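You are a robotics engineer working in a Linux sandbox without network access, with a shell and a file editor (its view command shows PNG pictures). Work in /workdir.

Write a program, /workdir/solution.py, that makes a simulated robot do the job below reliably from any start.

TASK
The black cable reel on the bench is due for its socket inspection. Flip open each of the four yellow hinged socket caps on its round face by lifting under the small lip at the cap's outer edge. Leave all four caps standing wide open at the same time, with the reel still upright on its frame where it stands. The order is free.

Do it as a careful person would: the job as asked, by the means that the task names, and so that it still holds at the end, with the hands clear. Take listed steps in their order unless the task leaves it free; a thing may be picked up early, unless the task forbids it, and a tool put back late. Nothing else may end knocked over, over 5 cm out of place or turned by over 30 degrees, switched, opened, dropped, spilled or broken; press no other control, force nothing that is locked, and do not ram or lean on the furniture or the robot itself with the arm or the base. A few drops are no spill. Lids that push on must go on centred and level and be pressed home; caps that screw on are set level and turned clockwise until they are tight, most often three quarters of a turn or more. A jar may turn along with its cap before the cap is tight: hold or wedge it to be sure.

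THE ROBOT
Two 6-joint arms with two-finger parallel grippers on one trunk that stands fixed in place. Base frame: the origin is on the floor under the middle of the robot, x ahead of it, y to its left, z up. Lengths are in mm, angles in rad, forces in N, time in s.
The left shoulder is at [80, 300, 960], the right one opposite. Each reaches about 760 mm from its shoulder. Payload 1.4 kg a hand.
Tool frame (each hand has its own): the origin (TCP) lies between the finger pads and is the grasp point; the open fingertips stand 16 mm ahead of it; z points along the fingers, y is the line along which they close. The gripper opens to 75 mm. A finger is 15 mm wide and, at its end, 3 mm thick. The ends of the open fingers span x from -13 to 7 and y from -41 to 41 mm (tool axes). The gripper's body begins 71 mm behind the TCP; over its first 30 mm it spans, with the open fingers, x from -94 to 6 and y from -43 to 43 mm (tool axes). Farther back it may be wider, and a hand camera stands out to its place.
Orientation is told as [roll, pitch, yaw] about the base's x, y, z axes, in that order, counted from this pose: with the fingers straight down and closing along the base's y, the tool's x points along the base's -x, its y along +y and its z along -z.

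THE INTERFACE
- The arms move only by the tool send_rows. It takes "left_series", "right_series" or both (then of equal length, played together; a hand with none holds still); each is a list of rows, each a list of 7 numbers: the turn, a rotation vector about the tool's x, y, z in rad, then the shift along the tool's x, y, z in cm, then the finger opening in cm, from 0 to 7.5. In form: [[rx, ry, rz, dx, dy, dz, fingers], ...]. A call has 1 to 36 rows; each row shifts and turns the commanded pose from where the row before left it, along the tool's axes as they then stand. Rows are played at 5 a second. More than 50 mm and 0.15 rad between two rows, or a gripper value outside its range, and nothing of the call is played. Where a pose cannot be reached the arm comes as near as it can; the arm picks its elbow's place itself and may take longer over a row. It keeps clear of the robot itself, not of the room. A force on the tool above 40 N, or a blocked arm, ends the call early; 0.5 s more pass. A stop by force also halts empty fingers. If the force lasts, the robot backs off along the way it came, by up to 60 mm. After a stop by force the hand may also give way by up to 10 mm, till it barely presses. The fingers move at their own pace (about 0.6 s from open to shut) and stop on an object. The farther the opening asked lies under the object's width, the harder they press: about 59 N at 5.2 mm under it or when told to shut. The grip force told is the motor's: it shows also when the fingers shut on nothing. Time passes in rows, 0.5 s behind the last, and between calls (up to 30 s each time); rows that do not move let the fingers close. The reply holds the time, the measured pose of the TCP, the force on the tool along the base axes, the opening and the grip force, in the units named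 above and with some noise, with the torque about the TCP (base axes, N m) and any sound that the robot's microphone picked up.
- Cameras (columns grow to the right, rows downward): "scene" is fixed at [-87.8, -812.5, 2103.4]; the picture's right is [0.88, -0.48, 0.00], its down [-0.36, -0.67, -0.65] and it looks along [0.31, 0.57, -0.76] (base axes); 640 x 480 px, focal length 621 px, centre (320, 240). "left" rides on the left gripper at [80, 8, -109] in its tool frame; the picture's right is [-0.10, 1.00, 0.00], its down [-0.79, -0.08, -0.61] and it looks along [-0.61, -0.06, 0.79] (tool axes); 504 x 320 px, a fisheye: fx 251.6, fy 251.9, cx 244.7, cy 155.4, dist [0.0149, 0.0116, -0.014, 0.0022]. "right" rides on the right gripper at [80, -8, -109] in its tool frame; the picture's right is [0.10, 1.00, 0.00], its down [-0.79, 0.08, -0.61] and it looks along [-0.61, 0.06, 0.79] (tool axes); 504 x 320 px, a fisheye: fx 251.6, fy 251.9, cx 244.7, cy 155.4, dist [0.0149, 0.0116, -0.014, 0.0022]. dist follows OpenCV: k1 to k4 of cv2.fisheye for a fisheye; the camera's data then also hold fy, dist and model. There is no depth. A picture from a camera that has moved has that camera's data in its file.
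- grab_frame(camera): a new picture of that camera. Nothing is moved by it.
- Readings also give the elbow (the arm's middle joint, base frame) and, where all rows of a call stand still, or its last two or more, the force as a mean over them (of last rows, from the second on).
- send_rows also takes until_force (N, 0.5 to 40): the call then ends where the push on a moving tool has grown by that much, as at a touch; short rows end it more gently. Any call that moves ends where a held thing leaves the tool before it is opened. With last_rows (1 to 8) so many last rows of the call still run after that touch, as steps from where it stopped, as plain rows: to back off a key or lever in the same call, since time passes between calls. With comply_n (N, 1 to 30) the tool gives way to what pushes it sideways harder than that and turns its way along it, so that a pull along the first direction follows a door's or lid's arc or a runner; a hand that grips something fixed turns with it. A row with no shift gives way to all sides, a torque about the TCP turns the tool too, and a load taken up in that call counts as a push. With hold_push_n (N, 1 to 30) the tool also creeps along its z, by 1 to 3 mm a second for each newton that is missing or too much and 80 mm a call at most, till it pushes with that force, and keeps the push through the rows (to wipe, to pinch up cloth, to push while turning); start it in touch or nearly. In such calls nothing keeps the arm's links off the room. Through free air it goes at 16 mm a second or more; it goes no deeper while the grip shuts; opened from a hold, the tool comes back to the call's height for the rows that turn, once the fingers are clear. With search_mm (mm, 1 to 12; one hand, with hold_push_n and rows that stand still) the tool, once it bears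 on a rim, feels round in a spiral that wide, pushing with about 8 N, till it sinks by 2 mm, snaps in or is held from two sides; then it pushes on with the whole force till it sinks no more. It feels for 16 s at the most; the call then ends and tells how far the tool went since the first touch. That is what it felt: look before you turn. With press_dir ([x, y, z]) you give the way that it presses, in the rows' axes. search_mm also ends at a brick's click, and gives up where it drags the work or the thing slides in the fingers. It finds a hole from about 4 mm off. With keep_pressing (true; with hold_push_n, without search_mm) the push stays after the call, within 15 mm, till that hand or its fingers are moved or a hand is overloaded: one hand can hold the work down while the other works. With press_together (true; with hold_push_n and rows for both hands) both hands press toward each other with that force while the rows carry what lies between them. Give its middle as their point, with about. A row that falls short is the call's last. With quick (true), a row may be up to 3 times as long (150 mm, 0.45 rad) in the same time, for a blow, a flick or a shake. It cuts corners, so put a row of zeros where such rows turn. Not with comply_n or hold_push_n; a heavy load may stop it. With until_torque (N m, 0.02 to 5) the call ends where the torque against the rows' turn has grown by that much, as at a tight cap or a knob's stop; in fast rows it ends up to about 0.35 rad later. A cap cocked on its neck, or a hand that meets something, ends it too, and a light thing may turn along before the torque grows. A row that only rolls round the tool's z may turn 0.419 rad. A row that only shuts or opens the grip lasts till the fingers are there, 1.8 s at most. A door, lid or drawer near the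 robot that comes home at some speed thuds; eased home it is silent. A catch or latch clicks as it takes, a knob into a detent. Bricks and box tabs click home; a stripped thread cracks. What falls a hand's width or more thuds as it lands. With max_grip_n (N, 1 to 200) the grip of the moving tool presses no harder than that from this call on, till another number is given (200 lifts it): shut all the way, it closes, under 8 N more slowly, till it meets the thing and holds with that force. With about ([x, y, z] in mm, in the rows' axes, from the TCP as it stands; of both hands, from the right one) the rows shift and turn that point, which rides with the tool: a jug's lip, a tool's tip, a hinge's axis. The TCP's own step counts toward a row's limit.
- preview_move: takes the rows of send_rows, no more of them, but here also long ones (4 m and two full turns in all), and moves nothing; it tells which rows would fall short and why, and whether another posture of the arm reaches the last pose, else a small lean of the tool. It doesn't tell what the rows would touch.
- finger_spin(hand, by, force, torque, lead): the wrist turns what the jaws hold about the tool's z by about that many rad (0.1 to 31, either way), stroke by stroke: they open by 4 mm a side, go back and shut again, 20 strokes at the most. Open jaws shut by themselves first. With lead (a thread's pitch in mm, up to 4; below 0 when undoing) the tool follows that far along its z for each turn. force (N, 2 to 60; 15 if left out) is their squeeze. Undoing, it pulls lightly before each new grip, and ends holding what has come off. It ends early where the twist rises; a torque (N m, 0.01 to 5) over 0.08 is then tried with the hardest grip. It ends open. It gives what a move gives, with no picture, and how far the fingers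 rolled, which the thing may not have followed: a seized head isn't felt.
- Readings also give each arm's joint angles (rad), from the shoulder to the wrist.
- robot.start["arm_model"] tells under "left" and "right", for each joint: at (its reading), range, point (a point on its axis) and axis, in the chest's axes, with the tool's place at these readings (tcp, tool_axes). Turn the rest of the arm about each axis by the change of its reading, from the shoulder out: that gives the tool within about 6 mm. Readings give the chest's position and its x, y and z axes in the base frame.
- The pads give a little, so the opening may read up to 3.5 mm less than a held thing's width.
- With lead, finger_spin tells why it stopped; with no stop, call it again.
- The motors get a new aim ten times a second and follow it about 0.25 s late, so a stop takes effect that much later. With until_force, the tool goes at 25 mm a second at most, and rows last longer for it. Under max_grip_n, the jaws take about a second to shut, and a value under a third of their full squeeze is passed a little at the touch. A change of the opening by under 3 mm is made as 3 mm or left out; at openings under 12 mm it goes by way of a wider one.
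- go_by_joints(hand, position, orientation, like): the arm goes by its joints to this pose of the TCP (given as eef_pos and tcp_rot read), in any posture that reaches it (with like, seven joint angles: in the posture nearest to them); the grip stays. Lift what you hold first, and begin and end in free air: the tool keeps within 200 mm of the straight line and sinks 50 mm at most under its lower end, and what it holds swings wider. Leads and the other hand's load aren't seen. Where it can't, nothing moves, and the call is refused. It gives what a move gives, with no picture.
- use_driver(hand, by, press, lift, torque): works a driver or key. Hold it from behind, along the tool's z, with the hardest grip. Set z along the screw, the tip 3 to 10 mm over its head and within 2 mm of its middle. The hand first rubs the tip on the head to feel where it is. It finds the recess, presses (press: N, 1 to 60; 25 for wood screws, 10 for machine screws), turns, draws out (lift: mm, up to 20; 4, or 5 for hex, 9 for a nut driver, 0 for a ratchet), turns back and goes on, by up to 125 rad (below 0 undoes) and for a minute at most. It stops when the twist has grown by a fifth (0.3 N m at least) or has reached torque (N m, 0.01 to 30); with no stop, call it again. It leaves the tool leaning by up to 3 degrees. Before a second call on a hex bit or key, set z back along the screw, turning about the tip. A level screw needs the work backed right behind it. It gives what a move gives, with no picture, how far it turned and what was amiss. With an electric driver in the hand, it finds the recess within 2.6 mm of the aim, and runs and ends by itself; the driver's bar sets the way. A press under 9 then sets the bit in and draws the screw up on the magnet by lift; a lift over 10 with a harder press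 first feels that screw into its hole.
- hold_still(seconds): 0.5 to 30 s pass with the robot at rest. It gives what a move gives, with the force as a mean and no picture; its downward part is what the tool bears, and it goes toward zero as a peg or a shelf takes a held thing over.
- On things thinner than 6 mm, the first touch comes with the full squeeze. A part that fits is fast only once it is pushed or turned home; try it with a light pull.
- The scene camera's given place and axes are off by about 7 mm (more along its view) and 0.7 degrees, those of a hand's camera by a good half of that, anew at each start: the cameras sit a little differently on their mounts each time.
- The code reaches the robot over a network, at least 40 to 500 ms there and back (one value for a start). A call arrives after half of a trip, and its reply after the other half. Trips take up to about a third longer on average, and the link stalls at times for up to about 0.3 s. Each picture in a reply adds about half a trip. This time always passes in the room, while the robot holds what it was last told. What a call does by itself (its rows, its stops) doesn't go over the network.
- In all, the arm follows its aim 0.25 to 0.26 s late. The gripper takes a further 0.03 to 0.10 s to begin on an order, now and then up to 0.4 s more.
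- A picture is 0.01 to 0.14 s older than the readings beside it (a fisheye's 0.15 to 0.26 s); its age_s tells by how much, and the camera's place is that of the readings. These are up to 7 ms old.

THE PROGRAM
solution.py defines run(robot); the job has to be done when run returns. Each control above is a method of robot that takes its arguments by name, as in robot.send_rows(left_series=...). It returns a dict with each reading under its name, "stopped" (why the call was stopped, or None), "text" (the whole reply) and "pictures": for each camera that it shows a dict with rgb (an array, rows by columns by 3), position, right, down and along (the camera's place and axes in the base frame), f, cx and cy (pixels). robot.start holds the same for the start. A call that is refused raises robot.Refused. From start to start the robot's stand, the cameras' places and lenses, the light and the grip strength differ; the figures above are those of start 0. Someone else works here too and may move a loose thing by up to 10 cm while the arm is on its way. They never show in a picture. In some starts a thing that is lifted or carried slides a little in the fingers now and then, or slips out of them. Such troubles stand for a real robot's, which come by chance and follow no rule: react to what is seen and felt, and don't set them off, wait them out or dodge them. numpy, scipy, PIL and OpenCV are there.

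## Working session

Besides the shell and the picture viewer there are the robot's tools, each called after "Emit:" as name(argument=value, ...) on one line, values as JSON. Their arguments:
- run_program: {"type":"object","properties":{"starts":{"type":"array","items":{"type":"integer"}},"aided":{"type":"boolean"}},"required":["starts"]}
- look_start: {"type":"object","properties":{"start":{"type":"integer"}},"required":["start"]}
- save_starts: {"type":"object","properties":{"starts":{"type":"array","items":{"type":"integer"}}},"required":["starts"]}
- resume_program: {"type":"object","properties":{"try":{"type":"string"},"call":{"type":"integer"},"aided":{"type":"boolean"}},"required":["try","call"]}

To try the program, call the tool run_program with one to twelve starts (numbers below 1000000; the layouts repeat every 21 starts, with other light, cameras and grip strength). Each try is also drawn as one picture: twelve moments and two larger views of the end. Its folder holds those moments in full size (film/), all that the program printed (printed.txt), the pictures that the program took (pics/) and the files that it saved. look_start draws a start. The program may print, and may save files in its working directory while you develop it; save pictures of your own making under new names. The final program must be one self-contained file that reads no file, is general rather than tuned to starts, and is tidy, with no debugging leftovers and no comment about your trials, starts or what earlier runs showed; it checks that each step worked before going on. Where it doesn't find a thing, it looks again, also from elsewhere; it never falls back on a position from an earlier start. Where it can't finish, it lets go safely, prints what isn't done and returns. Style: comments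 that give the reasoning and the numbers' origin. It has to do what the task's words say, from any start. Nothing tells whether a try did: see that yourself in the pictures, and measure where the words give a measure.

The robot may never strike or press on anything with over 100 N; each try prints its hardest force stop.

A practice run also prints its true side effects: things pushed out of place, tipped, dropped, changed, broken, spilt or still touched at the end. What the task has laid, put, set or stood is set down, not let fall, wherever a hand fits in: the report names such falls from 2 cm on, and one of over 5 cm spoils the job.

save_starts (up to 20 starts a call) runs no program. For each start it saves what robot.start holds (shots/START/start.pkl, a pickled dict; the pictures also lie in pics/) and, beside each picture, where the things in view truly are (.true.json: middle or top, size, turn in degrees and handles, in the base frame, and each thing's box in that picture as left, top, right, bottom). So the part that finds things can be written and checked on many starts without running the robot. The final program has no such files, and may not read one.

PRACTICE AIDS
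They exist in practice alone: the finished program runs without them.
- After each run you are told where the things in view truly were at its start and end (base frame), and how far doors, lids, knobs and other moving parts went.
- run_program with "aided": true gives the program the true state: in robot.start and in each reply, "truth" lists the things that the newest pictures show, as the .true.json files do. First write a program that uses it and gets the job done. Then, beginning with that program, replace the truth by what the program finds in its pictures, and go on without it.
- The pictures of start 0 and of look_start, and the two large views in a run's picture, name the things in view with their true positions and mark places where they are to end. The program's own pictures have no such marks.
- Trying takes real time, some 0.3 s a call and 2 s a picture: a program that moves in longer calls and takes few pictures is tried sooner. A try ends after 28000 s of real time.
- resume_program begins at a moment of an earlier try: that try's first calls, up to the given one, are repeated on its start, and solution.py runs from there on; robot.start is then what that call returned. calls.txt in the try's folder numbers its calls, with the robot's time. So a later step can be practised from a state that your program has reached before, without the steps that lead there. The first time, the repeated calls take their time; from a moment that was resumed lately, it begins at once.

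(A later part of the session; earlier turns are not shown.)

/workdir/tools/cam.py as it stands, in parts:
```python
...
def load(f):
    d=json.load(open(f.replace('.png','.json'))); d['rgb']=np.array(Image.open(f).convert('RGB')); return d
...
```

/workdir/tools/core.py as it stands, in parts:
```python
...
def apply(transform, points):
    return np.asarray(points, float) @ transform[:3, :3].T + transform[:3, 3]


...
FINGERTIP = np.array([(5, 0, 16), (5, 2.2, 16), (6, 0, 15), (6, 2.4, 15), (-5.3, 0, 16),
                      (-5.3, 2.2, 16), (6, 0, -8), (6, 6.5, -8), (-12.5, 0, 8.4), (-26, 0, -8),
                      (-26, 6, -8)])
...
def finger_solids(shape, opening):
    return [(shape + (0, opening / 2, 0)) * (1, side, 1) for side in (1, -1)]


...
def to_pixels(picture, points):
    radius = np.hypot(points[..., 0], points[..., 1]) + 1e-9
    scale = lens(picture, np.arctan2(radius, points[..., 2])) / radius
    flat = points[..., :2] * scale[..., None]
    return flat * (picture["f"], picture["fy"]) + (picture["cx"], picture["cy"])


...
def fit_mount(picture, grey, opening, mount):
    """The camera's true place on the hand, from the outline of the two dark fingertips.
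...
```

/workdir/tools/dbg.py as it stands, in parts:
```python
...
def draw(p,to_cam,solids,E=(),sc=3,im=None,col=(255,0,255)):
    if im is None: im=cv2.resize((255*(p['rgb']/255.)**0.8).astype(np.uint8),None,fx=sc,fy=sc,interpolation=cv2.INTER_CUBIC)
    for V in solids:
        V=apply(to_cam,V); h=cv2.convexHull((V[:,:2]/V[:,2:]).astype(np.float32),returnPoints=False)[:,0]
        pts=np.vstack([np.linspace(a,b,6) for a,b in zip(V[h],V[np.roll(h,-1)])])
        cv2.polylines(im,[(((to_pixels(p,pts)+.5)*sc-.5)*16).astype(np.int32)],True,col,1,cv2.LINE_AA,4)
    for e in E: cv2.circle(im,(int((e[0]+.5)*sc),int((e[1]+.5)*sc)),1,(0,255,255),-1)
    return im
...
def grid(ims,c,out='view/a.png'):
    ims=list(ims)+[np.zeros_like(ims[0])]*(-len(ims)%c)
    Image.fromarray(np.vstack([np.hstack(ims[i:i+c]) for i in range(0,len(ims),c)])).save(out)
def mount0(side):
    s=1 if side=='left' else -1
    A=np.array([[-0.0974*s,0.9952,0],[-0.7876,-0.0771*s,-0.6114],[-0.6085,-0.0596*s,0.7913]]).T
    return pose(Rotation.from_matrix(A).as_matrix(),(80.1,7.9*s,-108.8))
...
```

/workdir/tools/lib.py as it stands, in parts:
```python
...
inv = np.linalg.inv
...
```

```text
truly, parts that move: cable reel first socket flap turns from 0 (shut) to 95 (open) degrees: 0.1 at the start, 0.1 to 95 on the way, 95 at the end; cable reel second socket flap turns from 0 (shut) to 95 (open) degrees: -0 at the start, -0 to 95 on the way, 95 at the end; cable reel third socket flap turns from 0 (shut) to 95 (open) degrees: -0 at the start, -0 to 95 on the way, 94.1 at the end; cable reel fourth socket flap turns from 0 (shut) to 95 (open) degrees: 0 at the start, 0 to 9.4 on the way, 9 at the end; tall carton long front flap turns from 0 (shut) to 190 (open) degrees: 96 at the start, 96 to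 96 on the way, 96 at the end; staple gun lever turns from 0 (shut) to 22 (open) degrees: -0 at the start, -0 to -0 on the way, -0 at the end; paper roll stand far brake knob turns from 0 (shut) to 120 (open) degrees: -0 at the start, -0 to -0 on the way, -0 at the end; paper roll stand tear bar turns from 0 (shut) to 18 (open) degrees: -0 at the start, -0 to -0 on the way, -0 at the end
The left cap, try 1: the face is not seen where it was.
The left cap, try 2: the face is not seen where it was.
The left cap, try 3: the face is not seen where it was.
The left cap, try 4: the face is not seen where it was.
The left cap, try 5: the face is not seen where it was.
Caps not seen wide open: left.

start 107: the program ran to its end; ended at 143 s after 105 calls; force stops 0; side effects: none; picture: runs/013_start107/film.png
truly, at the start (base frame, mm): cable reel first socket flap middle [610.0, 68.0, 1096.0], turned to 0.1 degrees (shut 0.0, open 95.0); cable reel second socket flap middle [610.0, 36.0, 1041.0], turned to -0.0 degrees (shut 0.0, open 95.0); cable reel third socket flap middle [610.0, 91.0, 1009.0], turned to -0.0 degrees (shut 0.0, open 95.0); cable reel fourth socket flap middle [610.0, 123.0, 1064.0], turned to 0.0 degrees (shut 0.0, open 95.0); tall carton long front flap middle [394.0, 304.0, 653.0], turned to 96.0 degrees (shut 0.0, open 190.0); staple gun lever middle [338.0, -629.0, 914.0], turned to -0.0 degrees (shut 0.0, open 22.0); staple gun middle [409.0, -649.0, 914.0], turned -90.0 degrees; paper roll stand far brake knob middle [196.0, 501.0, 605.0], turned to -0.0 degrees (shut 0.0, open 120.0); moulded foam insert middle [590.0, 535.0, 1006.0], turned -93.0 degrees; black-taped carton middle [595.0, 535.0, 980.0], turned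 -93.0 degrees; tall carton short right flap middle [558.0, 200.0, 618.0], turned to 61.7 degrees (shut 0.0, open 190.0); stretch film dispenser middle [769.0, -287.0, 936.0], turned -52.0 degrees
truly, at the end (base frame, mm): cable reel first socket flap middle [589.0, 76.0, 1069.0], turned to 95.0 degrees (shut 0.0, open 95.0); cable reel second socket flap middle [589.0, 64.0, 1047.0], turned to 95.0 degrees (shut 0.0, open 95.0); cable reel third socket flap middle [589.0, 86.0, 1036.0], turned to 94.0 degrees (shut 0.0, open 95.0); cable reel fourth socket flap middle [589.0, 97.0, 1057.0], turned to 95.0 degrees (shut 0.0, open 95.0); staple gun lever middle [338.0, -629.0, 914.0], turned to -0.0 degrees (shut 0.0, open 22.0); moulded foam insert middle [590.0, 535.0, 1006.0], turned -93.0 degrees; black-taped carton middle [595.0, 535.0, 980.0], turned -93.0 degrees; staple gun middle [409.0, -649.0, 914.0], turned -90.0 degrees; cable reel drum middle [690.0, 81.0, 1052.0], turned to 2.0 degrees (shut 0.0, open 360.0); black-taped carton long back flap middle [696.0, 530.0, 1079.0], turned to 42.0 degrees (shut 0.0, open 190.0)
truly, parts that move: cable reel first socket flap turns from 0 (shut) to 95 (open) degrees: 0.1 at the start, 0.1 to 95 on the way, 95 at the end; cable reel second socket flap turns from 0 (shut) to 95 (open) degrees: -0 at the start, -0 to 95 on the way, 95 at the end; cable reel third socket flap turns from 0 (shut) to 95 (open) degrees: -0 at the start, -0 to 95 on the way, 94 at the end; cable reel fourth socket flap turns from 0 (shut) to 95 (open) degrees: 0 at the start, 0 to 95 on the way, 95 at the end; tall carton long front flap turns from 0 (shut) to 190 (open) degrees: 96 at the start, 96 to 96 on the way, 96 at the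 end; staple gun lever turns from 0 (shut) to 22 (open) degrees: -0 at the start, -0 to -0 on the way, -0 at the end; paper roll stand far brake knob turns from 0 (shut) to 120 (open) degrees: -0 at the start, -0 to -0 on the way, -0 at the end; tall carton short right flap turns from 0 (shut) to 190 (open) degrees: 61.7 at the start, 61.7 to 61.7 on the way, 61.7 at the end
The top cap, try 1: the face is not seen where it was.
All four caps stand wide open.

start 108: the program ran to its end; ended at 132 s after 88 calls; force stops 0; side effects: none; picture: runs/013_start108/film.png
truly, at the start (base frame, mm): cable reel first socket flap middle [560.0, 68.0, 1096.0], turned to 0.1 degrees (shut 0.0, open 95.0); cable reel second socket flap middle [560.0, 36.0, 1041.0], turned to -0.0 degrees (shut 0.0, open 95.0); cable reel third socket flap middle [560.0, 91.0, 1009.0], turned to -0.0 degrees (shut 0.0, open 95.0); cable reel fourth socket flap middle [560.0, 123.0, 1064.0], turned to 0.0 degrees (shut 0.0, open 95.0); staple gun lever middle [288.0, -629.0, 914.0], turned to -0.0 degrees (shut 0.0, open 22.0); staple gun middle [359.0, -649.0, 914.0], turned -90.0 degrees; moulded foam insert middle [540.0, 535.0, 1006.0], turned -93.0 degrees; black-taped carton middle [545.0, 535.0, 980.0], turned -93.0 degrees; staple gun magazine slider middle [403.0, -753.0, 914.0], slid to 0.0 (shut 0.0, open 90.0); tall carton long front flap middle [344.0, 304.0, 653.0], turned to 96.0 degrees (shut 0.0, open 190.0); cable reel drum middle [637.0, 80.0, 1052.0], turned to 0.2 degrees (shut 0.0, open 360.0); black-taped carton long back flap middle [646.0, 530.0, 1079.0], turned to 42.0 degrees (shut 0.0, open 190.0); cable reel middle [643.0, 80.0,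 1058.0], turned -90.0 degrees
truly, at the end (base frame, mm): cable reel first socket flap middle [537.0, 75.0, 1069.0], turned to 95.0 degrees (shut 0.0, open 95.0); cable reel second socket flap middle [537.0, 63.0, 1048.0], turned to 95.0 degrees (shut 0.0, open 95.0); cable reel third socket flap middle [537.0, 85.0, 1036.0], turned to 94.0 degrees (shut 0.0, open 95.0); cable reel fourth socket flap middle [537.0, 96.0, 1057.0], turned to 95.0 degrees (shut 0.0, open 95.0); moulded foam insert middle [540.0, 535.0, 1006.0], turned -93.0 degrees; black-taped carton middle [545.0, 535.0, 980.0], turned -93.0 degrees; cable reel drum middle [638.0, 80.0, 1052.0], turned to 1.2 degrees (shut 0.0, open 360.0); black-taped carton long back flap middle [646.0, 530.0, 1079.0], turned to 42.0 degrees (shut 0.0, open 190.0); cable reel middle [644.0, 80.0, 1058.0], turned -90.0 degrees; stretch film dispenser middle [719.0, -287.0, 936.0], turned -52.0 degrees; staple gun middle [359.0, -649.0, 914.0], turned -90.0 degrees
truly, parts that move: cable reel first socket flap turns from 0 (shut) to 95 (open) degrees: 0.1 at the start, 0 to 95 on the way, 95 at the end; cable reel second socket flap turns from 0 (shut) to 95 (open) degrees: -0 at the start, -0 to 95 on the way, 95 at the end; cable reel third socket flap turns from 0 (shut) to 95 (open) degrees: -0 at the start, -0 to 95 on the way, 94 at the end; cable reel fourth socket flap turns from 0 (shut) to 95 (open) degrees: 0 at the start, 0 to 95 on the way, 95 at the end; staple gun lever turns from 0 (shut) to 22 (open) degrees: -0 at the start, -0 to -0 on the way, -0 at the end; staple gun magazine slider slides from 0 (shut) to 90 (open) mm: 0 at the start, 0 to 0 on the way, 0 at the end; tall carton long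 front flap turns from 0 (shut) to 190 (open) degrees: 96 at the start, 96 to 96 on the way, 96 at the end; cable reel drum turns from 0 (shut) to 360 (open) degrees: 0.2 at the start, 0.1 to 1.4 on the way, 1.2 at the end
All four caps stand wide open.

start 109: the program ran to its end; ended at 151 s after 92 calls; force stops 0; side effects: none; picture: runs/013_start109/film.png
truly, at the start (base frame, mm): cable reel first socket flap middle [660.0, 68.0, 1096.0], turned to 0.1 degrees (shut 0.0, open 95.0); cable reel second socket flap middle [660.0, 36.0, 1041.0], turned to -0.0 degrees (shut 0.0, open 95.0); cable reel third socket flap middle [660.0, 91.0, 1009.0], turned to -0.0 degrees (shut 0.0, open 95.0); cable reel fourth socket flap middle [660.0, 123.0, 1064.0], turned to 0.0 degrees (shut 0.0, open 95.0); tall carton long front flap middle [444.0, 304.0, 653.0], turned to 96.0 degrees (shut 0.0, open 190.0); staple gun lever middle [388.0, -629.0, 914.0], turned to -0.0 degrees (shut 0.0, open 22.0); paper roll stand far brake knob middle [246.0, 501.0, 605.0], turned to -0.0 degrees (shut 0.0, open 120.0); staple gun middle [459.0, -649.0, 914.0], turned -90.0 degrees; paper roll stand tear bar middle [20.0, 552.0, 754.0], turned to -0.0 degrees (shut 0.0, open 18.0); moulded foam insert middle [640.0, 535.0, 1006.0], turned -93.0 degrees; tall carton short right flap middle [608.0, 200.0, 618.0], turned to 61.7 degrees (shut 0.0, open 190.0); black-taped carton middle [645.0, 535.0, 980.0], turned -93.0 degrees
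truly, at the end (base frame, mm): cable reel first socket flap middle [637.0, 75.0, 1069.0], turned to 95.0 degrees (shut 0.0, open 95.0); cable reel second socket flap middle [637.0, 64.0, 1048.0], turned to 95.0 degrees (shut 0.0, open 95.0); cable reel third socket flap middle [637.0, 85.0, 1036.0], turned to 93.9 degrees (shut 0.0, open 95.0); cable reel fourth socket flap middle [637.0, 96.0, 1057.0], turned to 95.0 degrees (shut 0.0, open 95.0); staple gun lever middle [388.0, -629.0, 914.0], turned to -0.0 degrees (shut 0.0, open 22.0); staple gun middle [459.0, -649.0, 914.0], turned -90.0 degrees; moulded foam insert middle [640.0, 535.0, 1006.0], turned -93.0 degrees; black-taped carton middle [645.0, 535.0, 980.0], turned -93.0 degrees
truly, parts that move: cable reel first socket flap turns from 0 (shut) to 95 (open) degrees: 0.1 at the start, 0 to 95 on the way, 95 at the end; cable reel second socket flap turns from 0 (shut) to 95 (open) degrees: -0 at the start, -0 to 95 on the way, 95 at the end; cable reel third socket flap turns from 0 (shut) to 95 (open) degrees: -0 at the start, -0 to 95 on the way, 93.9 at the end; cable reel fourth socket flap turns from 0 (shut) to 95 (open) degrees: 0 at the start, 0 to 95 on the way, 95 at the end; tall carton long front flap turns from 0 (shut) to 190 (open) degrees: 96 at the start, 96 to 96 on the way, 96 at the end; staple gun lever turns from 0 (shut) to 22 (open) degrees: -0 at the start, -0 to -0 on the way, -0 at the end; paper roll stand far brake knob turns from 0 (shut) to 120 (open) degrees: -0 at the start, -0 to -0 on the way, -0 at the end; paper roll stand tear bar turns from 0 (shut) to 18 (open) degrees: -0 at the start, -0 to -0 on the way, -0 at the end
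All four caps stand wide open.

start 110: the program ran to its end; ended at 127 s after 92 calls; force stops 0; side effects: none; picture: runs/013_start110/film.png
truly, at the start (base frame, mm): cable reel first socket flap middle [610.0, 68.0, 1096.0], turned to 0.1 degrees (shut 0.0, open 95.0); cable reel second socket flap middle [610.0, 36.0, 1041.0], turned to -0.0 degrees (shut 0.0, open 95.0); cable reel third socket flap middle [610.0, 91.0, 1009.0], turned to -0.0 degrees (shut 0.0, open 95.0); cable reel fourth socket flap middle [610.0, 123.0, 1064.0], turned to 0.0 degrees (shut 0.0, open 95.0); tall carton long front flap middle [394.0, 304.0, 653.0], turned to 96.0 degrees (shut 0.0, open 190.0); staple gun middle [409.0, -649.0, 914.0], turned -90.0 degrees; paper roll stand far brake knob middle [196.0, 501.0, 605.0], turned to -0.0 degrees (shut 0.0, open 120.0); moulded foam insert middle [590.0, 535.0, 1006.0], turned -93.0 degrees; black-taped carton middle [595.0, 535.0, 980.0], turned -93.0 degrees; tall carton short right flap middle [558.0, 200.0, 618.0], turned to 61.7 degrees (shut 0.0, open 190.0); paper roll stand tear bar middle [-30.0, 552.0, 754.0], turned to -0.0 degrees (shut 0.0, open 18.0); stretch film dispenser middle [769.0, -287.0, 936.0], turned -52.0 degrees
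truly, at the end (base frame, mm): cable reel first socket flap middle [588.0, 74.0, 1069.0], turned to 95.0 degrees (shut 0.0, open 95.0); cable reel second socket flap middle [588.0, 63.0, 1048.0], turned to 95.0 degrees (shut 0.0, open 95.0); cable reel third socket flap middle [588.0, 84.0, 1036.0], turned to 94.1 degrees (shut 0.0, open 95.0); cable reel fourth socket flap middle [588.0, 96.0, 1057.0], turned to 95.0 degrees (shut 0.0, open 95.0); moulded foam insert middle [590.0, 535.0, 1006.0], turned -93.0 degrees; black-taped carton middle [595.0, 535.0, 980.0], turned -93.0 degrees; cable reel drum middle [689.0, 79.0, 1052.0], turned to 1.3 degrees (shut 0.0, open 360.0); staple gun middle [409.0, -649.0, 914.0], turned -90.0 degrees; black-taped carton long back flap middle [696.0, 530.0, 1079.0], turned to 42.0 degrees (shut 0.0, open 190.0); cable reel middle [695.0, 79.0, 1058.0], turned -90.0 degrees; stretch film dispenser middle [769.0, -287.0, 936.0], turned -52.0 degrees
truly, parts that move: cable reel first socket flap turns from 0 (shut) to 95 (open) degrees: 0.1 at the start, 0.1 to 95 on the way, 95 at the end; cable reel second socket flap turns from 0 (shut) to 95 (open) degrees: -0 at the start, -0 to 95 on the way, 95 at the end; cable reel third socket flap turns from 0 (shut) to 95 (open) degrees: -0 at the start, -0 to 95 on the way, 94.1 at the end; cable reel fourth socket flap turns from 0 (shut) to 95 (open) degrees: 0 at the start, 0 to 95 on the way, 95 at the end; tall carton long front flap turns from 0 (shut) to 190 (open) degrees: 96 at the start, 96 to 96 on the way, 96 at the end; paper roll stand far brake knob turns from 0 (shut) to 120 (open) degrees: -0 at the start, -0 to -0 on the way, -0 at the end; tall carton short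 right flap turns from 0 (shut) to 190 (open) degrees: 61.7 at the start, 61.7 to 61.7 on the way, 61.7 at the end; paper roll stand tear bar turns from 0 (shut) to 18 (open) degrees: -0 at the start, -0 to -0 on the way, -0 at the end
All four caps stand wide open.

start 111: the program ran to its end; ended at 127 s after 90 calls; force stops 0; side effects: none; picture: runs/013_start111/film.png
truly, at the start (base frame, mm): cable reel first socket flap middle [560.0, 68.0, 1096.0], turned to 0.1 degrees (shut 0.0, open 95.0); cable reel second socket flap middle [560.0, 36.0, 1041.0], turned to -0.0 degrees (shut 0.0, open 95.0); cable reel third socket flap middle [560.0, 91.0, 1009.0], turned to -0.0 degrees (shut 0.0, open 95.0); cable reel fourth socket flap middle [560.0, 123.0, 1064.0], turned to 0.0 degrees (shut 0.0, open 95.0); staple gun lever middle [288.0, -629.0, 914.0], turned to -0.0 degrees (shut 0.0, open 22.0); staple gun middle [359.0, -649.0, 914.0], turned -90.0 degrees; moulded foam insert middle [540.0, 535.0, 1006.0], turned -93.0 degrees; black-taped carton middle [545.0, 535.0, 980.0], turned -93.0 degrees; staple gun magazine slider middle [403.0, -753.0, 914.0], slid to 0.0 (shut 0.0, open 90.0); tall carton long front flap middle [344.0, 304.0, 653.0], turned to 96.0 degrees (shut 0.0, open 190.0); cable reel drum middle [637.0, 80.0, 1052.0], turned to 0.2 degrees (shut 0.0, open 360.0); black-taped carton long back flap middle [646.0, 530.0, 1079.0], turned to 42.0 degrees (shut 0.0, open 190.0); cable reel middle [643.0, 80.0, 1058.0], turned -90.0 degrees
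truly, at the end (base frame, mm): cable reel first socket flap middle [538.0, 75.0, 1069.0], turned to 95.0 degrees (shut 0.0, open 95.0); cable reel second socket flap middle [538.0, 63.0, 1048.0], turned to 95.0 degrees (shut 0.0, open 95.0); cable reel third socket flap middle [538.0, 85.0, 1036.0], turned to 94.1 degrees (shut 0.0, open 95.0); cable reel fourth socket flap middle [538.0, 96.0, 1057.0], turned to 95.0 degrees (shut 0.0, open 95.0); moulded foam insert middle [540.0, 535.0, 1006.0], turned -93.0 degrees; black-taped carton middle [545.0, 535.0, 980.0], turned -93.0 degrees; cable reel drum middle [639.0, 80.0, 1052.0], turned to 1.1 degrees (shut 0.0, open 360.0); black-taped carton long back flap middle [646.0, 530.0, 1079.0], turned to 42.0 degrees (shut 0.0, open 190.0); cable reel middle [645.0, 80.0, 1058.0], turned -90.0 degrees; stretch film dispenser middle [719.0, -287.0, 936.0], turned -52.0 degrees; staple gun middle [359.0, -649.0, 914.0], turned -90.0 degrees
truly, parts that move: cable reel first socket flap turns from 0 (shut) to 95 (open) degrees: 0.1 at the start, 0.1 to 95 on the way, 95 at the end; cable reel second socket flap turns from 0 (shut) to 95 (open) degrees: -0 at the start, -0 to 95 on the way, 95 at the end; cable reel third socket flap turns from 0 (shut) to 95 (open) degrees: -0 at the start, -0 to 95 on the way, 94.1 at the end; cable reel fourth socket flap turns from 0 (shut) to 95 (open) degrees: 0 at the start, 0 to 95 on the way, 95 at the end; staple gun lever turns from 0 (shut) to 22 (open) degrees: -0 at the start, -0 to -0 on the way, -0 at the end; staple gun magazine slider slides from 0 (shut) to 90 (open) mm: 0 at the start, 0 to 0 on the way, 0 at the end; tall carton long front flap turns from 0 (shut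) to 190 (open) degrees: 96 at the start, 96 to 96 on the way, 96 at the end; cable reel drum turns from 0 (shut) to 360 (open) degrees: 0.2 at the start, -0.1 to 1.4 on the way, 1.1 at the end
All four caps stand wide open.
```

```bash
cd /workdir && python tools/sm.py 'runs/013_*'; cat runs/013_start100/log.txt; ls runs/013_start100/pics; cat tools/lg.sh; cat tools/mont.py; cat tools/ov2.py
```

```text
   4.3 mount [-3.7  4.9 -1.9] 0.96
   8.7 mount [ -0.8   5.9 -11.5] 0.50
  10.2 mount [ -0.8   5.9 -11.5] 0.51
  11.8 mount [ -0.7   5.9 -11.5] 0.51
  13.6 mount [ -0.7   5.9 -11.5] 0.49
000_left.json
000_left.png
000_right.json
000_right.png
000_scene.json
000_scene.png
004_left.json
004_left.png
009_right.json
009_right.png
011_right.json
011_right.png
014_right.json
014_right.png
016_right.json
016_right.png
#!/bin/bash
# compact log view: lg.sh dir [from] [to]
sed -e 's/array(//g; s/\])/]/g; s/  */ /g; s/\[ /[/g; s/ \]/]/g; s/, /,/g; s/-0\.0,/0,/g; s/\[0\.0,/[0,/g; s/,0\.0,/,0,/g; s/\.0,/,/g; s/,1058.0\]\]/]/; s/TRUE /T/' $1/log.txt | sed -n "${2:-1},${3:-999}p" | cut -c1-215
import sys,glob
from PIL import Image, ImageDraw
# mont.py out cols scale files...
out,cols,sc=sys.argv[1],int(sys.argv[2]),float(sys.argv[3]); fs=sys.argv[4:]
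W,H=int(504*sc),int(320*sc)
im=Image.new('RGB',(W*cols,H*((len(fs)+cols-1)//cols)))
for i,f in enumerate(fs):
    a=Image.open(f).convert('RGB'); s=min(W/a.width,H/a.height); a=a.resize((int(a.width*s),int(a.height*s)),Image.LANCZOS)
    ImageDraw.Draw(a).text((5,5),f.split('/')[-1],fill=(0,255,0))
    im.paste(a,(W*(i%cols),H*(i//cols)))
im.save(out)
# ov2.py start:n ...  overlay from /tmp/items.pkl with edges and plain mask
from bench import *
from dbg import draw,grid
its=pickle.load(open('/tmp/items.pkl','rb')); ims=[]
for a in sys.argv[1:]:
    s,n=a.split(':'); it=[i for i in its if i['run'].endswith('start'+s) and i['n']==int(n)][0]
    S=sight(it); p=it['p']; tc=inv(S.camera)@it['face']; q=dict(p); rgb=p['rgb'].copy(); caps=paint(p,cap_solids(it['a']),tc)&S.free
    rgb[caps&S.plain]=(255,0,0); rgb[S.yellow&~caps]=(0,0,255); q['rgb']=rgb
    im=draw(q,tc,cap_solids(it['a']),E=to_pixels(p,S.rays[0]),sc=3)
    c=(to_pixels(p,apply(tc,(0,0,20)))*3).astype(int); x0=int(np.clip(c[0]-350,0,1512-700)); y0=int(np.clip(c[1]-300,0,960-600))
    ims.append(im[y0:y0+600,x0:x0+700])
grid(ims,2)Traceback (most recent call last):
  File "/workdir/tools/sm.py", line 17, in <module>
    Q=np.array(Q); last=[l for l in L if 'FRONT' in l][-1]
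                        ~~~~~~~~~~~~~~~~~~~~~~~~~~~~~~^^^^
IndexError: list index out of range
```

```bash
cd /workdir && cat tools/sm.py; python tools/sm.py 'runs/013_start10[1-9]'; python tools/sm.py 'runs/013_start11*'; python tools/mont.py /tmp/a.png 2 1.5 runs/013_start100/pics/004_left.png runs/013_start100/pics/009_right.png runs/013_start100/pics/014_right.png runs/013_start100/pics/016_right.png
```

```text
# per-run summary of the log: holds, looks per cap, oddities
import sys,re,glob,numpy as np
for d in sorted(sum([glob.glob(a) for a in sys.argv[1:]],[]),key=lambda s:(s.split('_')[0],int(s.split('start')[1]))):
    L=open(d+'/log.txt').read().split('\n'); out=[]; n=0; odd=[]; Q=[]; Fz=0
    for l in L:
        if 'mount' in l: out.append('m'+l.split()[-1])
        if '===' in l:
            m=re.search(r'cap (\d) at (\d+) (\w)\w+ tilt (\d+) lean (\S+).*room (\S+) clear (\S+)',l); out.append(f'| {m[1]}@{m[2]} {m[3]}{m[4]},{m[5]} c{m[7]}'); n=0
        if ' goal ' in l:
            n+=1; F=np.array(re.search(r' F \[(.*?)\]',l)[1].split(),float); Fz=max(Fz,np.linalg.norm(F))
        if 'withdraw' in l: out.append(f'n{n}')
        if 'FRONT' in l: out.append('F')
        if 'SEARCH' in l: out.append('S' if 'None' not in l[:32] else 's!')
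        m=re.search(r' q (\S+)/(\S+)',l)
        if m: Q.append((float(m[1]),float(m[2])))
        if 'UNSEEN' in l or 'TEXT' in l: odd.append(re.sub(r'\s+',' ',l)[:170])
    Q=np.array(Q); last=[l for l in L if 'FRONT' in l][-1]
    print(d.split('/')[-1],*out,f'q<{Q[:,0].max():.3f} o>{Q[:,1].min():.2f} F<{Fz:.0f}',re.search(r' q \S+ +(?:UNSEEN )?(\[.*?\])',last)[1])
    for o in odd: print('     ',o)
    for l in open(d+'/printed.txt'):
        if 'All four' not in l: print('     >',l.strip())
013_start101 m0.97 m0.95 S F | 2@0 l20,35 c18 n7 F | 0@0 l30,0 c156 n7 F | 1@0 l40,0 c67 n8 F | 3@0 r40,15 c38 F n7 F q<0.023 o>0.73 F<13 [95. 95. 95. 95.]
013_start102 m0.95 m0.95 S F | 2@0 l20,35 c23 n7 F | 0@0 l25,0 c148 n7 F | 1@0 l40,0 c63 n9 F | 3@0 r40,15 c43 F n7 F q<0.015 o>0.76 F<22 [95. 95. 95. 95.]
013_start103 m0.98 m0.95 S F | 2@0 l20,35 c19 n7 F | 0@0 l30,0 c157 n7 F | 1@0 l40,0 c70 n7 F | 3@0 r40,15 c37 F n8 F q<0.018 o>0.72 F<14 [95. 95. 95. 95.]
013_start104 m0.93 m0.94 S F | 2@0 l20,35 c18 n7 F | 0@0 l30,0 c154 n7 F | 1@0 l40,0 c69 n7 F | 3@0 r40,15 c24 F n9 F | 3@0 r40,30 c47 n8 F q<0.015 o>0.73 F<10 [95. 95. 95. 95.]
     > The right cap, try 1: the fingertip does not come to its place.
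013_start105 m0.94 m0.99 S F | 2@0 l20,35 c25 n7 F | 0@0 l40,15 c184 n7 F | 1@0 l40,0 c76 n7 F | 3@0 r40,15 c33 F n7 F q<0.016 o>0.75 F<13 [95. 95. 95. 95.]
013_start106 m0.95 m0.96 S F | 2@0 l20,35 c24 n7 F | 0@0 l25,0 c146 n7 F | 1@0 l40,0 c66 s! n3 F | 1@0 l40,-15 c36 s! n2 F | 1@0 l40,15 c108 s! n4 F | 1@0 l40,0 c66 s! n2 F | 1@0 l40,-15 c33 s! n2 F | 3@0 r40,15 c38 F n18 F q<0.295 o>0.21 F<13 [95.  0. 95. 95.]
       74.7 pic23 goal [86.3 8.5] tip [86.4 -0.3 8.8] read [86.4 -0.3 8.8] F [-0.5 1.9 7.7] q 0.236/0.33 UNSEEN [95. 0. 95. 0.] 
       88.3 pic26 goal [86.3 24.5] tip [87.1 1.2 26.1] read [87.1 1.2 26.1] F [0.4 0.7 5.7] q 0.205/0.21 UNSEEN [95. 0. 95. 0.] 
       104.8 pic31 goal [80.3 -1.5] tip [78. -0.1 1.9] read [78. -0.1 1.9] F [-0.1 0.5 4.5] q 0.253/0.40 UNSEEN [95. 0. 95. 0.] 
       118.7 pic34 goal [86.3 24.5] tip [86.3 0.7 26.2] read [86.3 0.7 26.2] F [-0.3 -0.3 5.1] q 0.295/0.41 UNSEEN [95. 0. 95. 0.] 
       131.0 pic37 goal [86.3 24.5] tip [86.3 0.6 25.8] read [86.3 0.6 25.8] F [-0.3 1.1 9.1] q 0.167/0.26 UNSEEN [95. 0. 95. 0.] 
     > The left cap, try 1: the face is not seen where it was.
     > The left cap, try 2: the face is not seen where it was.
     > The left cap, try 3: the face is not seen where it was.
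     > The left cap, try 4: the face is not seen where it was.
     > The left cap, try 5: the face is not seen where it was.
     > Caps not seen wide open: left.
013_start107 m0.95 m0.95 S F F | 2@0 l20,35 c34 n7 F | 0@0 l30,0 c168 s! n3 F | 0@0 l30,15 c173 n7 F | 1@0 l40,0 c87 n9 F | 3@0 r40,15 c40 F F n7 F q<0.196 o>0.31 F<16 [95. 95. 95. 95.]
       48.7 pic16 goal [86.3 8.5] tip [85.4 1. 9. ] read [85.4 1. 9. ] F [-8.2 4.6 9.8] q 0.196/0.31 UNSEEN [ 0. 0. 95. 0.] 
     > The top cap, try 1: the face is not seen where it was.
013_start108 m0.98 m0.99 S F | 2@0 l20,35 c24 n7 F | 0@0 l40,15 c183 n7 F | 1@0 l40,0 c73 n7 F | 3@0 r40,15 c38 F n7 F q<0.012 o>0.64 F<11 [95. 95. 95. 95.]
013_start109 m0.95 m0.98 S F | 2@0 l20,35 c18 n7 F | 0@0 l25,0 c142 n7 F | 1@0 l40,0 c70 n7 F | 3@0 r40,15 c27 F s! n9 F q<0.225 o>0.21 F<13 [95. 95. 95. 95.]
       133.6 pic37 goal [58. 21.6] tip [60. -5.9 21.7] read [60. -5.9 21.7] F [ 0.6 0.2 -1.7] q 0.225/0.21 UNSEEN [95. 95. 95. 30.] 
013_start110 m0.89 m0.97 S F | 2@0 l20,40 c16 n7 F | 0@0 l30,0 c150 n7 F | 1@0 l40,0 c63 n7 F | 3@0 r40,15 c31 F n9 F q<0.012 o>0.73 F<15 [95. 95. 95. 95.]
013_start111 m0.36 m0.96 m0.95 S F | 2@0 l20,40 c15 n7 F | 0@0 l40,15 c177 n7 F | 1@0 l40,0 c63 n7 F | 3@0 r40,15 c36 F n7 F q<0.015 o>0.73 F<12 [95. 95. 95. 95.]
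```

View /tmp/a.png

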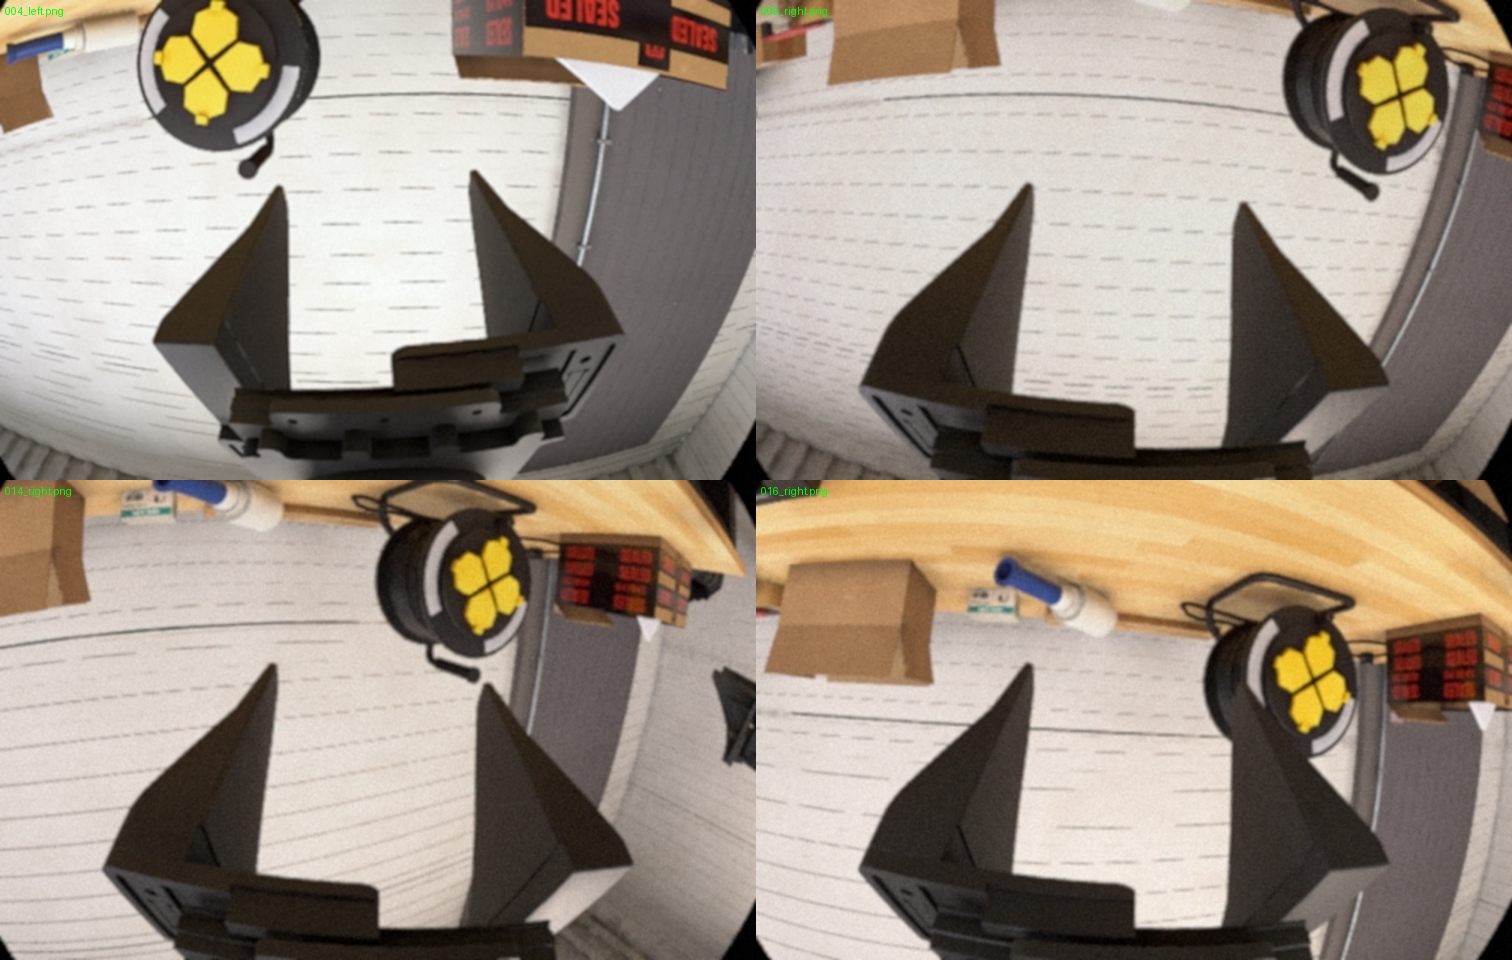

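```bash
cd /workdir && cat runs/013_start100/pics/009_right.json; echo; cat runs/013_start100/pics/004_left.json; echo; grep -h mount runs/01[0-3]*/log.txt | awk '{$1="";print}' | tr '\n' ';'; cat tools/bench.py; cat tools/dbg.py; ls tools
```

```text
{"position": [216.7, -288.5, 1063.7], "right": [-0.0186, 0.9954, -0.0938], "down": [-0.4501, 0.0755, 0.8898], "along": [0.8928, 0.0588, 0.4466], "f": 251.6, "cx": 244.7, "cy": 155.4, "fy": 251.9, "dist": [0.0149, 0.0116, -0.014, 0.0022], "model": "fisheye", "age_s": 0.245}
{"position": [216.0, 288.2, 1063.2], "right": [0.0221, 0.9951, 0.0962], "down": [-0.4488, -0.0761, 0.8904], "along": [0.8933, -0.0629, 0.445], "f": 251.6, "cx": 244.7, "cy": 155.4, "fy": 251.9, "dist": [0.0149, 0.0116, -0.014, 0.0022], "model": "fisheye", "age_s": 0.224}
 mount [2.3 1.6 8.7] 0.95; mount [-2.4 -0.6 0.7] 0.96; mount [ 1.9 0.5 10.1] 0.97; mount [-0.3 -3. 4.1] 0.97; mount [-3.7 5. 1.2] 0.99; mount [-0.3 -3.9 -3. ] 0.98; mount [2.3 1.6 8.7] 0.95; mount [-2.4 -0.7 0.8] 0.97; mount [ 1.9 0.5 10.1] 0.97; mount [-0.3 -3. 4. ] 0.97; mount [-3.7 5. 1.2] 0.99; mount [-0.3 -3.9 -3. ] 0.98; mount [ 1.9 0.5 10.1] 0.97; mount [-0.3 -3. 4.1] 0.98; mount [-3.7 5. 1.2] 0.99; mount [-0.3 -3.9 -3. ] 0.97; mount [-1.1 1.5 -1.2] 0.95; mount [ 0.5 -5.8 -2.7] 0.98; mount [5.7 8.5 2.2] 0.26; mount [ 1.6 2.1 -1.5] 0.96; mount [ 0.1 3.5 -1.2] 0.93; mount [-3.7 4.9 -1.9] 0.96; mount [ -0.8 5.9 -11.5] 0.50; mount [ -0.8 5.9 -11.5] 0.51; mount [ -0.7 5.9 -11.5] 0.51; mount [ -0.7 5.9 -11.5] 0.49; mount [-1.7 0.1 2.2] 0.97; mount [ 1.3 0.6 -3.3] 0.95; mount [5.1 4.1 2.9] 0.95; mount [ 4.1 0. -5.1] 0.95; mount [-2.4 -0.3 3. ] 0.98; mount [ 3.6 -0.2 -6.1] 0.95; mount [ 2.5 5.7 -4.6] 0.93; mount [ 2.4 3.9 -1.9] 0.94; mount [-1.2 7.2 0.4] 0.94; mount [ 0.9 -2.9 5.3] 0.99;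 mount [ 4.4 1.9 -7.2] 0.95; mount [ 0.4 -1.7 -2. ] 0.96; mount [-1. 4.7 4.5] 0.95; mount [ 2.3 -0.6 -5.4] 0.95; mount [ 0.7 -1.2 4.1] 0.98; mount [ 2.5 -1.3 6.4] 0.99; mount [-1.6 2.9 -2.5] 0.95; mount [0.2 0.6 1.9] 0.98; mount [ 1. 1.2 -2.3] 0.89; mount [-3.5 4.8 5.4] 0.97; mount [ 3.5 4.7 10.7] 0.36; mount [-0.7 2. 1.2] 0.96; mount [ 1.4 -2.8 -8.3] 0.95;import sys,re,glob,ast,pickle,os; sys.path.insert(0,'tools')
from core import *
import core
from cam import load
from dbg import mount0
np.set_printoptions(precision=1,suppress=True,linewidth=200)
def items(d):
    fs=[f for f in sorted(glob.glob(d+'/pics/*.png')) if '/000_' not in f]
    L=open(d+'/log.txt').read().split('\n'); nm=sum('mount' in l for l in L); M={}; light={}
    for f in fs[:nm]:
        p=load(f); side=f.split('_')[-1][:-4]; light[side]=np.maximum(light.get(side,0),cv2.cvtColor(p['rgb'],cv2.COLOR_RGB2GRAY)); M[side]=fit_mount(p,light[side],75,mount0(side))[0]
    w=75; seen=set(); cap=None
    for i,l in enumerate(L):
        if '===' in l: w=int(re.search(r' w (\d+)',l)[1]) if ' w ' in l else 75 if 'lean 35' in l or 'lean 40' in l else 50; cap=int(re.search(r'cap (\d)',l)[1])
        m=re.search(r'pic(\d+).*TRUE (\[.*\])',l)
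        if not m or m[1] in seen: continue
        seen.add(m[1]); n=int(m[1]); T=ast.literal_eval(m[2]); f=fs[n-1]; side=f.split('_')[-1][:-4]
        if None in T[:4]: continue
        if T[4] is None: T[4]=0
        front='FRONT' in l or 'SEARCH' in l and not (i+1<len(L) and f'pic{n} goal' in L[i+1])
        p=load(f); tool=pose(axes(p['along'],p['right']),p['position'])@inv(mount0(side))
        yield dict(run=d,n=n,p=p,tool=tool,mount=M[side],w=75 if front else w,a=np.array(T[:4],float),drum=T[4],front=front,side=side,cap=cap,centre=T[5])
def sight(it): return Sight(it['p'],it['tool'],it['mount'],it['w'])
def rot0(it): return axes([-1,0,0],[0,-.264,.965])@turn([0,0,-np.radians(it["drum"])])
def blob(S):
    _,lab=cv2.connectedComponents(grow(S.yellow,7).astype(np.uint8)); return S.yellow&(lab==np.bincount(lab.ravel(),S.yellow.ravel()).argmax())
import sys,glob; sys.path.insert(0,'tools')
from cam import load
from lib import *
from PIL import Image
np.set_printoptions(precision=1,suppress=True,linewidth=200)
def draw(p,to_cam,solids,E=(),sc=3,im=None,col=(255,0,255)):
    if im is None: im=cv2.resize((255*(p['rgb']/255.)**0.8).astype(np.uint8),None,fx=sc,fy=sc,interpolation=cv2.INTER_CUBIC)
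    for V in solids:
        V=apply(to_cam,V); h=cv2.convexHull((V[:,:2]/V[:,2:]).astype(np.float32),returnPoints=False)[:,0]
        pts=np.vstack([np.linspace(a,b,6) for a,b in zip(V[h],V[np.roll(h,-1)])])
        cv2.polylines(im,[(((to_pixels(p,pts)+.5)*sc-.5)*16).astype(np.int32)],True,col,1,cv2.LINE_AA,4)
    for e in E: cv2.circle(im,(int((e[0]+.5)*sc),int((e[1]+.5)*sc)),1,(0,255,255),-1)
    return im
def allsolids(a): return [s for k in range(4) for s in cap_solids(k,a[k])]
def grid(ims,c,out='view/a.png'):
    ims=list(ims)+[np.zeros_like(ims[0])]*(-len(ims)%c)
    Image.fromarray(np.vstack([np.hstack(ims[i:i+c]) for i in range(0,len(ims),c)])).save(out)
def mount0(side):
    s=1 if side=='left' else -1
    A=np.array([[-0.0974*s,0.9952,0],[-0.7876,-0.0771*s,-0.6114],[-0.6085,-0.0596*s,0.7913]]).T
    return pose(Rotation.from_matrix(A).as_matrix(),(80.1,7.9*s,-108.8))
TRUEF=pose(axes([-1,0,0],[0,-.264,.965]),(561,79.7,1052.3))
bench.py
bundle.py
bundle2.py
cam.py
core.py
core_010.py
dbg.py
e1.py
e2.py
e3.py
e4.py
e5.py
ed.py
exp_head.py
finger.py
fitfinger.py
fitfinger2.py
fitshape.py
fric.py
fric2.py
fv.py
idle.py
kin.py
lg.sh
lib.py
mont.py
ov.py
ov2.py
overlay.py
plan_test.py
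reach.py
reach2.py
reach3.py
reach4.py
rect.py
shim.py
sm.py
summ.py
t1.py
t10.py
t2.py
t3.py
t4.py
t5.py
t6.py
t7.py
t8.py
t9.py
xh.py
```

```bash
cd /workdir && cat > tools/m1.py <<'E'
import sys; sys.path.insert(0,'tools')
from bench import *
from dbg import draw,grid
import core
ims=[]
for f in sys.argv[1:]:
    p=load(f); side=f.split('_')[-1][:-4]; g=cv2.cvtColor(p['rgb'],cv2.COLOR_RGB2GRAY)
    store={}
    o=core.off_outline
    def spy(pic,rays,solids,tc):
        store['r']=rays; store['d']=o(pic,rays,solids,tc); return store['d']
    core.off_outline=spy
    m,q=fit_mount(p,g,75,mount0(side)); core.off_outline=o
    print(f,(inv(mount0(side))@m)[:3,3],q); print(store['d'].round(1))
    sc=8
    im=draw(p,inv(m),finger_solids(FINGERTIP,75),E=to_pixels(p,store['r']),sc=sc)
    for s in finger_solids(FINGERTIP,75):
        x,y=to_pixels(p,apply(inv(mount0(side)),s[0])).astype(int)-(35,28)
        ims.append(im[y*sc:(y+75)*sc,x*sc:(x+70)*sc])
grid(ims,2,'/tmp/a.png')
E
python tools/m1.py runs/013_start100/pics/009_right.png runs/013_start100/pics/004_left.png
```

```text
runs/013_start100/pics/009_right.png [ -0.6   6.7 -11.7] 0.5
[ 1.8  0.3  0.3  0.3  0.  -0.  -0.1 -0.1 -0.3 -0.3 -0.4 -0.5 -0.6 -0.6 -0.7 -0.6 -0.6 -0.4 -0.2  0.   0.2  0.4  0.7  0.8  0.8  0.9 18.3 17.3 16.6 15.6 14.5 13.5 12.9 11.9 10.9 10.3  9.2  8.2  7.6
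  6.4  5.5  5.1  4.4  3.7  2.8 -1.7 -1.4 -1.1 -0.9 -0.7 -0.8 -0.7 -0.5 -0.5 -0.5 -0.3 -0.   0.1  0.2  0.3  0.3  0.5  0.5  0.6  0.8  1.7  2.8  3.5  4.5  5.7  6.9 -0.9 -0.8 -0.8 -0.4 -0.2 -0.1 -0.1
 -0.2 -0.1 -0.1 -0.1 -0.1 -0.1 -0.1  0.1  0.3  0.4  0.6  0.5  0.5  0.6  0.8  0.9  0.8  0.1 -1.  -1.6]
runs/013_start100/pics/004_left.png [-3.6  5.1 -1.6] 0.9622641509433962
[-0.3 -0.1 -0.1 -0.1 -0.2 -0.2 -0.2 -0.   0.1  0.2  0.3  0.2  0.2  0.3  0.3  0.2  0.1  0.  -0.  -0.1 -0.1 -0.1 -0.   0.   0.1  2.5  1.4  0.8 -0.1  0.   0.   0.  -0.1 -0.1 -0.1 -0.   0.   0.  -0.
  0.   0.1  0.   0.   0.1  0.  -0.  -0.   0.  -0.  -0.1  0.3  0.2  0.1  0.1  0.1  0.   0.1  0.4  0.3 -0.1 -0.1  0.  -0.  -0.  -0.1 -0.1 -0.  -0.  -0.1 -0.1 -0.1 -0.2 -0.2 -0.2 -0.2 -0.1  0.5  1.6
  0.2  0.2  0.1  0.  -0.2 -0.2 -0.2 -0.1 -0.1 -0.1 -0.1 -0.2 -0.1  0.   0.2  0.2  0.1 -0.   0.1  0.1 -0.   0.   0.1  0.1 -0.  -0.2  0.3  0.5]
```

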